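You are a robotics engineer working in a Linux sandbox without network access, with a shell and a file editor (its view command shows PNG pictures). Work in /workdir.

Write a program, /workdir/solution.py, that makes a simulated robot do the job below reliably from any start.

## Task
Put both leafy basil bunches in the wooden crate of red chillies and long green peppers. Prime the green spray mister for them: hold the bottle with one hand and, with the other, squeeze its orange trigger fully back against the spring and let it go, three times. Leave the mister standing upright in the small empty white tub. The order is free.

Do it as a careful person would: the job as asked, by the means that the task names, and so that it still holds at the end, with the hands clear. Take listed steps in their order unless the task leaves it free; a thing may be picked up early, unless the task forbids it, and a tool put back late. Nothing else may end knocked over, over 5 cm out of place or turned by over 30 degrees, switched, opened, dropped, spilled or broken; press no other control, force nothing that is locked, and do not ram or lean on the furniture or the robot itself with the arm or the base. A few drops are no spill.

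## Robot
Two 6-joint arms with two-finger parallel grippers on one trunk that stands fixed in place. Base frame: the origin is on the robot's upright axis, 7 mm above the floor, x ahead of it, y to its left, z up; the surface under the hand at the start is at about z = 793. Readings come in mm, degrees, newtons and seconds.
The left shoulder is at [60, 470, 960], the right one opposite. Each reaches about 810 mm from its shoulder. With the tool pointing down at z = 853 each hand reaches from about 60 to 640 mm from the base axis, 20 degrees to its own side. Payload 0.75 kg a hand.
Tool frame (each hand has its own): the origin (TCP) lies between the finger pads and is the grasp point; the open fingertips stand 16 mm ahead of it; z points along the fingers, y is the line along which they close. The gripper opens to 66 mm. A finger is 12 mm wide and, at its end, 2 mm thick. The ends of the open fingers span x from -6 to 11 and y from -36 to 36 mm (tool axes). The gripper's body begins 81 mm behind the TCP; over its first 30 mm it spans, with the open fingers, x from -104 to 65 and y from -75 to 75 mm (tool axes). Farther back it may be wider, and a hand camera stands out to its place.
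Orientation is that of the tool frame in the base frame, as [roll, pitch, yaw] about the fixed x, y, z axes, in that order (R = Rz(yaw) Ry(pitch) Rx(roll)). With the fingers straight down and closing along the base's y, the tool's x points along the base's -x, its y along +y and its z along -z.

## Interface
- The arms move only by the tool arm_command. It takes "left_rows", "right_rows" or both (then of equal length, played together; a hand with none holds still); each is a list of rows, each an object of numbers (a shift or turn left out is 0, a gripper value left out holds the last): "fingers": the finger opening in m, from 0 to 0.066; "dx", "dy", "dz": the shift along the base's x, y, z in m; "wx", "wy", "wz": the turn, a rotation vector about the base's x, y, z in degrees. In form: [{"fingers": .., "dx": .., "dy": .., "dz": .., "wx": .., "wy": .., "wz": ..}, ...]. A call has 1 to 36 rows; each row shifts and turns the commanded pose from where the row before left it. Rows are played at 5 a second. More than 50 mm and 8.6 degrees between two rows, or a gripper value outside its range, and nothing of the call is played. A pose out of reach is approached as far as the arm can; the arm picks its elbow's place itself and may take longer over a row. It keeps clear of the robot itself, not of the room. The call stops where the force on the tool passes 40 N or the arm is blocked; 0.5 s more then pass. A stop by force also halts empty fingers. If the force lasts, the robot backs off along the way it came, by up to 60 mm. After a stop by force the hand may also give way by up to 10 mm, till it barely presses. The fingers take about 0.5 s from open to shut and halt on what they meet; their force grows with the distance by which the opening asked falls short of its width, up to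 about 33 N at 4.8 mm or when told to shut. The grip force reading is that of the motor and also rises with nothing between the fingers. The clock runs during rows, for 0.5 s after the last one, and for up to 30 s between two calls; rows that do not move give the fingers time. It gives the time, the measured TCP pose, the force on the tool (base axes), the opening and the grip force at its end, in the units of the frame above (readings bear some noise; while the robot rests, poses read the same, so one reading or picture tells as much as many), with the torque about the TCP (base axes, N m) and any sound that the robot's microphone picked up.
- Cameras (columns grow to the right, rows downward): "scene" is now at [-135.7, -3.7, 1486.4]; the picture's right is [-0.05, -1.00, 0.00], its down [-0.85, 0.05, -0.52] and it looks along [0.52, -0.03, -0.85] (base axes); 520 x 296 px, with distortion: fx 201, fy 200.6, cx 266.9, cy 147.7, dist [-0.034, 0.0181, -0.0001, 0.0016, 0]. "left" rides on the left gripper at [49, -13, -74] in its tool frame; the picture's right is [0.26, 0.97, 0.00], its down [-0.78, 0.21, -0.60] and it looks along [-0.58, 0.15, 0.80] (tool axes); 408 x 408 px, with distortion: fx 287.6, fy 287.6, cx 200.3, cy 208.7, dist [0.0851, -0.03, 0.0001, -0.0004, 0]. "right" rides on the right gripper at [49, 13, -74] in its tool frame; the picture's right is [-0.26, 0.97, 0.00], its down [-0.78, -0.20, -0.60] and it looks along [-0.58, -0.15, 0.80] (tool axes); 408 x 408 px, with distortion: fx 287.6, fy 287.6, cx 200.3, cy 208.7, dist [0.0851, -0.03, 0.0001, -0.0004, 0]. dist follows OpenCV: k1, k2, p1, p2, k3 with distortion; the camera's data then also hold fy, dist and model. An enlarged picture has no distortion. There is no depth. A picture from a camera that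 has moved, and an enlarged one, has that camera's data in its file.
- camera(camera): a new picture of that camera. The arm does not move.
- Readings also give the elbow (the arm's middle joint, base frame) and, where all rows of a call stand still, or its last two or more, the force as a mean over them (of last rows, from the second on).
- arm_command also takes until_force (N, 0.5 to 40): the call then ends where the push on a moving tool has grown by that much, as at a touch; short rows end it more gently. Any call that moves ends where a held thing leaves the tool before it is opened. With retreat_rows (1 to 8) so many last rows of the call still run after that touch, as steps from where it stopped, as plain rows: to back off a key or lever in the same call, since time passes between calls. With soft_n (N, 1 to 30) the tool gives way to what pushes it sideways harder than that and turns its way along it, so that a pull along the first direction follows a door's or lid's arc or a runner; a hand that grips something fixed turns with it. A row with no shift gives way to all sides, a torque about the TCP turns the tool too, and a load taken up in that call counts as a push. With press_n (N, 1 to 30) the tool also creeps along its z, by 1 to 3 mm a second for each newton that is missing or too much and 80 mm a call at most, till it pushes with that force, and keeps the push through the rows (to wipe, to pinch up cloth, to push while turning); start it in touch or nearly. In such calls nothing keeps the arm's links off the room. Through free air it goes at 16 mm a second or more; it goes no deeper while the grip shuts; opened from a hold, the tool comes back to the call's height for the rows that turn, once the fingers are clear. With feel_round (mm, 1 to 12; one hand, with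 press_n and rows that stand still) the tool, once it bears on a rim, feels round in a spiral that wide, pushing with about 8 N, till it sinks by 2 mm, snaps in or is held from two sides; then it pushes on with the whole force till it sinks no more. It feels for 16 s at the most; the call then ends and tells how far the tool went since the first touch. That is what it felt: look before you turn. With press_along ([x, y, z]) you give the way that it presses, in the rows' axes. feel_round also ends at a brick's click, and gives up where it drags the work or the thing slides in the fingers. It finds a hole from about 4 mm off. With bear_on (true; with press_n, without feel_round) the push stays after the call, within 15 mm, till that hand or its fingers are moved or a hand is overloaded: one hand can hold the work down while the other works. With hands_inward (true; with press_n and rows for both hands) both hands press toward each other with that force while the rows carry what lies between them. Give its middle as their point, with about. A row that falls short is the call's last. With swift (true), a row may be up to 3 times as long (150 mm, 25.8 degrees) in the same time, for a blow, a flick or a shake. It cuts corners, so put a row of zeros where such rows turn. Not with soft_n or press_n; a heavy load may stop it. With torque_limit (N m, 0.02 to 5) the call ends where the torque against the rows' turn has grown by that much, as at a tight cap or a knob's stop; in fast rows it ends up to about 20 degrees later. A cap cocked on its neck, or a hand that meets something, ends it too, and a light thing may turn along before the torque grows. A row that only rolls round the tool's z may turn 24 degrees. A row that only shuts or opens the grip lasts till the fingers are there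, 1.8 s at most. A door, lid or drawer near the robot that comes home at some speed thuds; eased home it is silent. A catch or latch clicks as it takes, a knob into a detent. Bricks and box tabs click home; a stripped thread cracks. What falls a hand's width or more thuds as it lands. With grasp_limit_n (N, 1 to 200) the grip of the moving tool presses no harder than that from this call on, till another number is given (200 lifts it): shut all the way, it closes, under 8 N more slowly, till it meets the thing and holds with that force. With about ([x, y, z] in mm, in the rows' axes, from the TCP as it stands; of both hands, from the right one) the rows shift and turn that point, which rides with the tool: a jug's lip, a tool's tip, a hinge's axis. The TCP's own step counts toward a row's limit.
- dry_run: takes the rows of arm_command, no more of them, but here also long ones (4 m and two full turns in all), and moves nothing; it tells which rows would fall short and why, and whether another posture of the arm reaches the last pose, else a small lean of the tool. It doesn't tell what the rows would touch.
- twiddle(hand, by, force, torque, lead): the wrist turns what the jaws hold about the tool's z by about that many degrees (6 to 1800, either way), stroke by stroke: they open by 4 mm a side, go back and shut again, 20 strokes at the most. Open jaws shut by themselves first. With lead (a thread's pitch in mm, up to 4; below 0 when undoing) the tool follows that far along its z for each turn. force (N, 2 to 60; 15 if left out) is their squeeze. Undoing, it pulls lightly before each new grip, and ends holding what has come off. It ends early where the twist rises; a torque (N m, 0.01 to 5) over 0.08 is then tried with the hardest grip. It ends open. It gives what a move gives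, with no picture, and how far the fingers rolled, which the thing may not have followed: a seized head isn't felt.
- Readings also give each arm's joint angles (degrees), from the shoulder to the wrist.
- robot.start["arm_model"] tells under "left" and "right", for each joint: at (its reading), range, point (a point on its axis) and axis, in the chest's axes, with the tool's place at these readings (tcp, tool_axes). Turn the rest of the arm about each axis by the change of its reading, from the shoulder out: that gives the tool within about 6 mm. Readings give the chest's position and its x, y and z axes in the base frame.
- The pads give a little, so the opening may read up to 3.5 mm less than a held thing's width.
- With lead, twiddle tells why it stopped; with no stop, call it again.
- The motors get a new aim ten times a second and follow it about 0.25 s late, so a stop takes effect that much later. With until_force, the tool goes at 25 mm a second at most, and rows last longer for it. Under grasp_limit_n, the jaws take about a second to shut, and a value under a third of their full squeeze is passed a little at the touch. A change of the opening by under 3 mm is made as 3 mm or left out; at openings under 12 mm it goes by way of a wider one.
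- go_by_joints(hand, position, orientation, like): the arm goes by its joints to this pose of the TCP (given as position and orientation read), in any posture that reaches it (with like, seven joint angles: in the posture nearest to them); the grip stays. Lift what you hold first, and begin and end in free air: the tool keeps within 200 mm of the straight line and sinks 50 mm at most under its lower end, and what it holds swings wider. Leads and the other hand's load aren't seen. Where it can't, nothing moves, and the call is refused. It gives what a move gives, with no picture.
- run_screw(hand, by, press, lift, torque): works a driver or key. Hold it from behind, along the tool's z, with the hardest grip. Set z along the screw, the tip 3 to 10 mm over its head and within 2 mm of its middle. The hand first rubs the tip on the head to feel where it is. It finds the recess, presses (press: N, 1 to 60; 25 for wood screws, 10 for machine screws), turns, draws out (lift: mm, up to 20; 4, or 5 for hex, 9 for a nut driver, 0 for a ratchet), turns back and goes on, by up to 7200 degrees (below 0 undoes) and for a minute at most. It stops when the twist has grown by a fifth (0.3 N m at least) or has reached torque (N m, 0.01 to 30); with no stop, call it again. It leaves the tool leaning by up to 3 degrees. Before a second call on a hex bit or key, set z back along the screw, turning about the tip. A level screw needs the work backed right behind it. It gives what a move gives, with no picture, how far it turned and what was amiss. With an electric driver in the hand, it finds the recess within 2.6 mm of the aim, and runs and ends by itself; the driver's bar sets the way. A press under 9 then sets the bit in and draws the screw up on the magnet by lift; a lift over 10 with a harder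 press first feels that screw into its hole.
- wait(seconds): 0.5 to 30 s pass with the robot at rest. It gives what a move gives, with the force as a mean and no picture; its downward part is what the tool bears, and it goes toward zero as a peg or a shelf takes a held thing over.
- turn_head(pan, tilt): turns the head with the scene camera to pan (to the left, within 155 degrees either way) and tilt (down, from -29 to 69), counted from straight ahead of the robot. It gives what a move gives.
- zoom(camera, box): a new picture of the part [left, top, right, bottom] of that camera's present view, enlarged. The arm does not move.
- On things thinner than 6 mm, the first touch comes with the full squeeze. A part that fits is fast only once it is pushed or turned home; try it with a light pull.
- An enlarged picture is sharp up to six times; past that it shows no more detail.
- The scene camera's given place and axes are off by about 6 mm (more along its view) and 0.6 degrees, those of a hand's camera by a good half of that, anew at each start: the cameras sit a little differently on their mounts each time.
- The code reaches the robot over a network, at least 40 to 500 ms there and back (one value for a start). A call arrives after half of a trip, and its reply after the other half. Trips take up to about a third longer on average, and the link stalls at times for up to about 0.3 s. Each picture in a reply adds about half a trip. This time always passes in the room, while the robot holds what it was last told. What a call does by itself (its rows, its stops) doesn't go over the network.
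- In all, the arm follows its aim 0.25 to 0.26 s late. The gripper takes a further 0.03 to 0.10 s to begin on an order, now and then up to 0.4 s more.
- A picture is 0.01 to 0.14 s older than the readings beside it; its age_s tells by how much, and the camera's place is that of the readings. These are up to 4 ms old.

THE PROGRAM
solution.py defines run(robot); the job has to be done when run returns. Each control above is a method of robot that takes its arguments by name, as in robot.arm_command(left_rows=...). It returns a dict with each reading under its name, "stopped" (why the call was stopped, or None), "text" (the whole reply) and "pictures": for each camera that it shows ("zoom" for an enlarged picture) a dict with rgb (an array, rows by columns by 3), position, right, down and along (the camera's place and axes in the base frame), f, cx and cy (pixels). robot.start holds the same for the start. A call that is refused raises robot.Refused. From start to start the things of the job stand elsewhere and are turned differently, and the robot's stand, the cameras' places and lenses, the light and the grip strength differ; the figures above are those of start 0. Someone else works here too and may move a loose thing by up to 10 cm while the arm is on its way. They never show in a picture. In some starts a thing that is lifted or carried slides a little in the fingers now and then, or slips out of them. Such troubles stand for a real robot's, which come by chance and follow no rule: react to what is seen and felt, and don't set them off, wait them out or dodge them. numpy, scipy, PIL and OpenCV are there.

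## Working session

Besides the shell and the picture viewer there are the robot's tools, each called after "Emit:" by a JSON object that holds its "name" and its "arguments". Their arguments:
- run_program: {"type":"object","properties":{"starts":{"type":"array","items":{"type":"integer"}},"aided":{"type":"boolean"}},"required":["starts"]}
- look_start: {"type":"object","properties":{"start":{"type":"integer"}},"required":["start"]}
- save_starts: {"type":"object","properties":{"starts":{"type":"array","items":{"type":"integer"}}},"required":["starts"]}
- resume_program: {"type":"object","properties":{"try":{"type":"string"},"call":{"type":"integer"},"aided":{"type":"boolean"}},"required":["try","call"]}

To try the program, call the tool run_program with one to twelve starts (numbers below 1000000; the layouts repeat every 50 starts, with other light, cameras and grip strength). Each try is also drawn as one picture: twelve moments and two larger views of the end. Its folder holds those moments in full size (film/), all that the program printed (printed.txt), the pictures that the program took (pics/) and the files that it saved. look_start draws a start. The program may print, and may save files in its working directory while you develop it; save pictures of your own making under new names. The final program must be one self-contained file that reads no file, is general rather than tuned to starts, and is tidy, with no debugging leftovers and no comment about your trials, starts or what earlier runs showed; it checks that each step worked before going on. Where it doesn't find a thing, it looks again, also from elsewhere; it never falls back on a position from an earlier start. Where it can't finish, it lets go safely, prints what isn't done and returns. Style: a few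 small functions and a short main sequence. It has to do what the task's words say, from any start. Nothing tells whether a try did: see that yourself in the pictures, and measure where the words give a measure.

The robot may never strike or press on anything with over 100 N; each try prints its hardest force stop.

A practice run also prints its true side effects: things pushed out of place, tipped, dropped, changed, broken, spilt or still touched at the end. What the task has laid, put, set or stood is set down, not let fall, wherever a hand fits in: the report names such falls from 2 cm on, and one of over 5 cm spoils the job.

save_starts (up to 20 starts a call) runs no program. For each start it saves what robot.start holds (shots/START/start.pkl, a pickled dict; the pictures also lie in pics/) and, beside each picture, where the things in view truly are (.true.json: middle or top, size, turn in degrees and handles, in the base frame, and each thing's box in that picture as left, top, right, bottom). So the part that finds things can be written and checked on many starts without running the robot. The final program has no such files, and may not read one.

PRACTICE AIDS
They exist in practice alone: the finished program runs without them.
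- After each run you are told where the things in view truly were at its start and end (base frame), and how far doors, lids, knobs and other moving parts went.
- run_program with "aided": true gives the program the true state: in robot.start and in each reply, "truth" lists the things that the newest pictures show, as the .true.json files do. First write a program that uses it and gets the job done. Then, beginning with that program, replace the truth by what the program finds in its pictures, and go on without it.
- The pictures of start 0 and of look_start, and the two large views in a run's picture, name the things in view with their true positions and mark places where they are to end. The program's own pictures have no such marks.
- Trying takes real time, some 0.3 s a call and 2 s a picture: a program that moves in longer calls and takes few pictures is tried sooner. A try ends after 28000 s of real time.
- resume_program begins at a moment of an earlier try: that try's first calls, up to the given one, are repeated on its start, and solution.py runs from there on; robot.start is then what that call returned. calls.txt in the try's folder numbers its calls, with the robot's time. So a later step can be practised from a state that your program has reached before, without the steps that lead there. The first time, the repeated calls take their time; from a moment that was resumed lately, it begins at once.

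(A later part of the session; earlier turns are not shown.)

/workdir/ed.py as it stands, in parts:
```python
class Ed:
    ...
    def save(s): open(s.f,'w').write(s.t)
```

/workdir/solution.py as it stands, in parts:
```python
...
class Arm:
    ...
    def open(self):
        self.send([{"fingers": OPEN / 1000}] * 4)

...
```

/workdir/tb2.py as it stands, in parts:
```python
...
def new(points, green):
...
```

View /workdir/view/fin40.png

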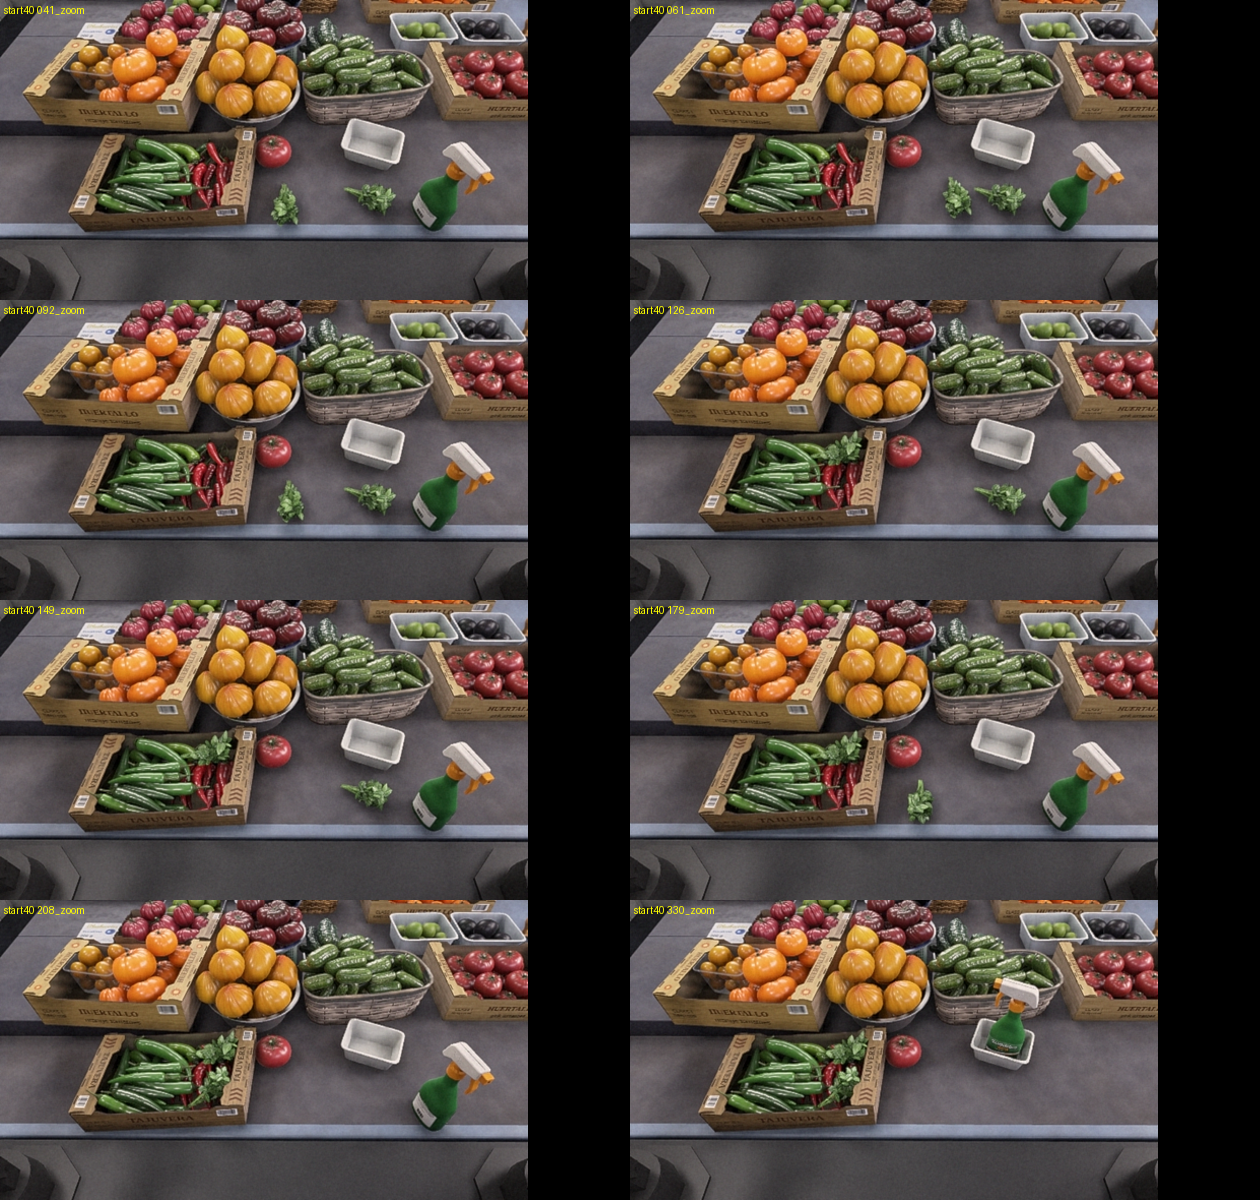

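View /workdir/view/fin48.png

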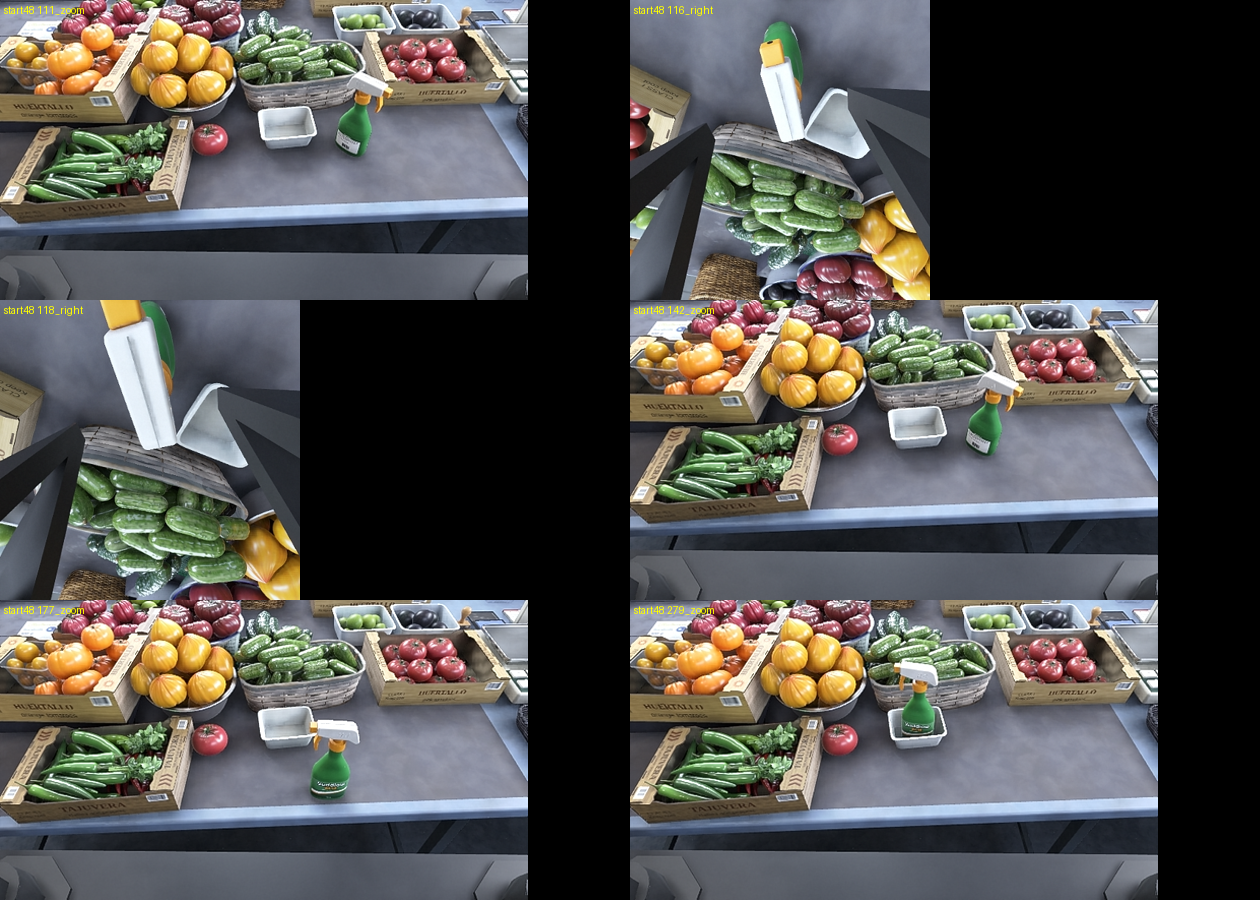

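```bash
cd /workdir && python3 - <<'E'
from PIL import Image, ImageDraw
import glob
fs=[sorted(glob.glob(f'runs/048_start{s}/pics/*_zoom.png'))[-2] for s in range(40,50)]
fs+=['runs/048_start45/pics/074_zoom.png','runs/048_start45/pics/089_zoom.png']
S=Image.new('RGB',(3*530,4*300))
for k,f in enumerate(fs):
    im=Image.open(f).convert('RGB'); s=min(528/im.width,298/im.height)
    im=im.resize((int(im.width*s),int(im.height*s)))
    d=ImageDraw.Draw(im); d.rectangle((0,0,190,14),fill=0); d.text((4,2),f[9:],fill=(255,255,0))
    S.paste(im,((k%3)*530,(k//3)*300))
S.save('view/finall.png')
E
for s in $(seq 40 49); do cmp -s solution.py runs/048_start$s/solution.py && echo -n "$s same: "; tail -1 runs/048_start$s/printed.txt; done
```

```text
40 same: Done.
41 same: Done.
42 same: Done.
43 same: Done.
44 same: Done.
45 same: Done.
46 same: Done.
47 same: Done.
48 same: Done.
49 same: Done.
```

View /workdir/view/finall.png

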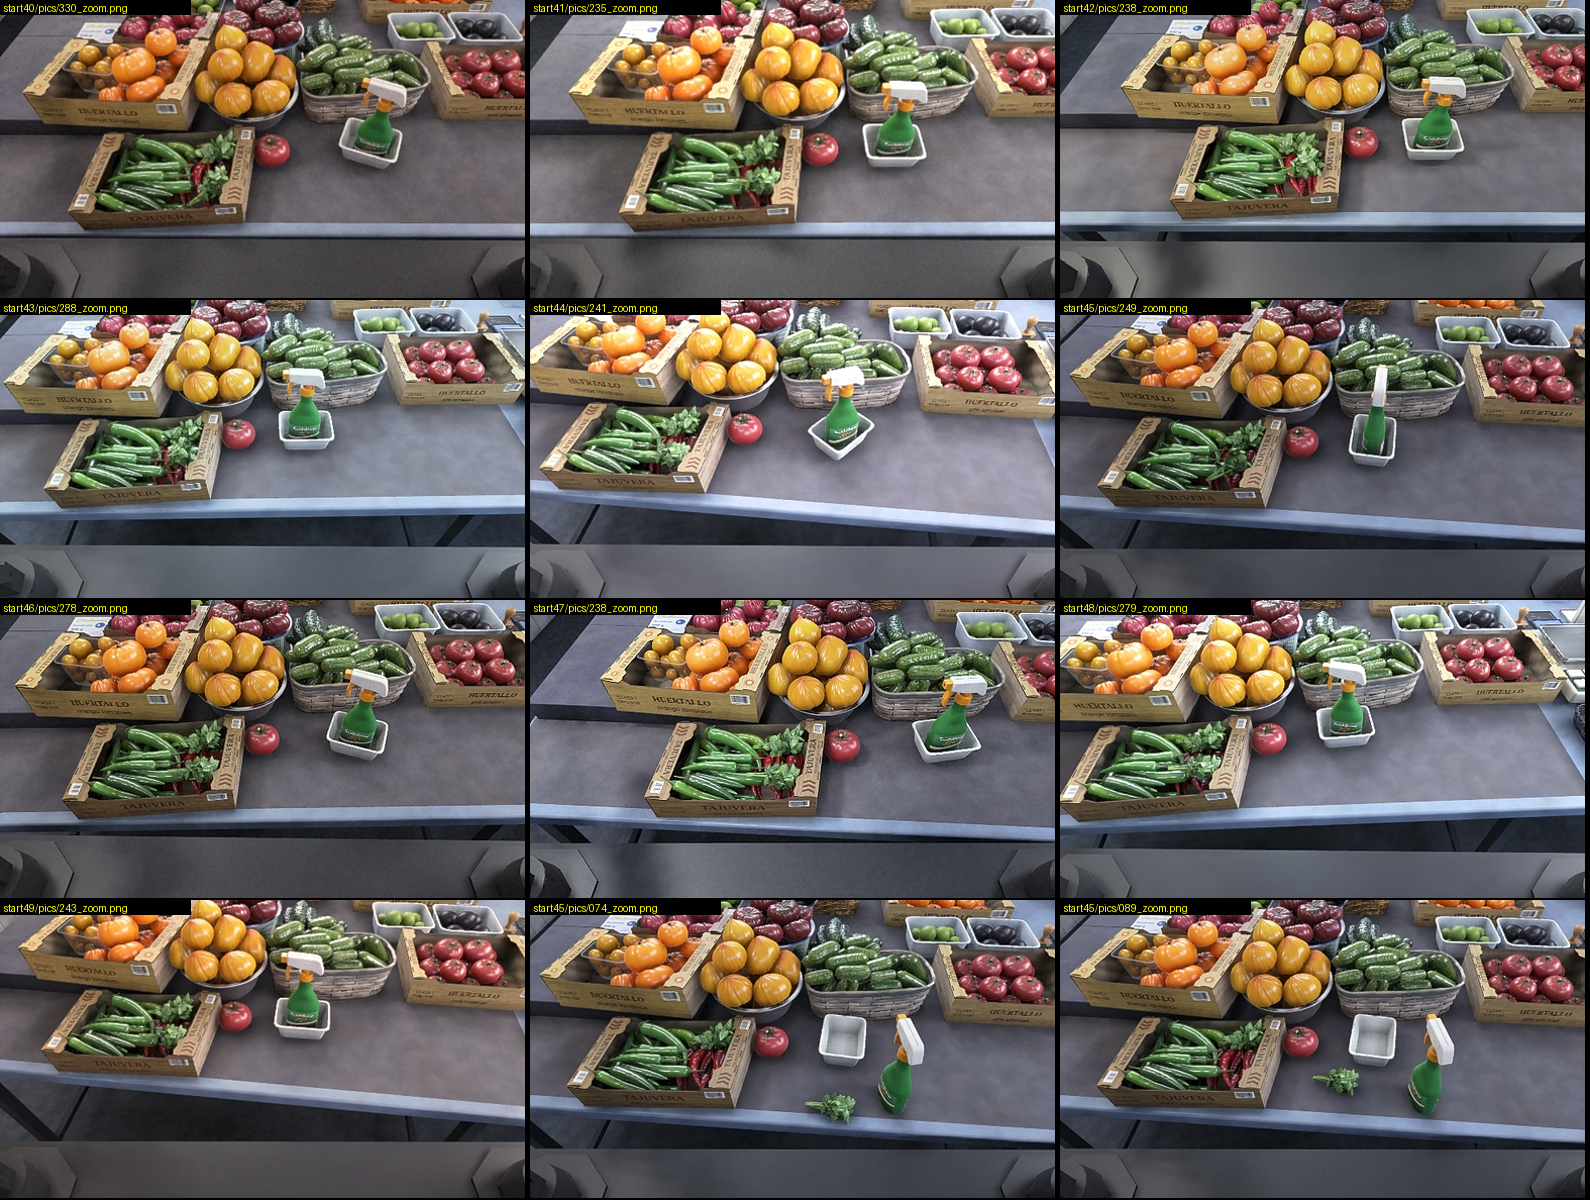

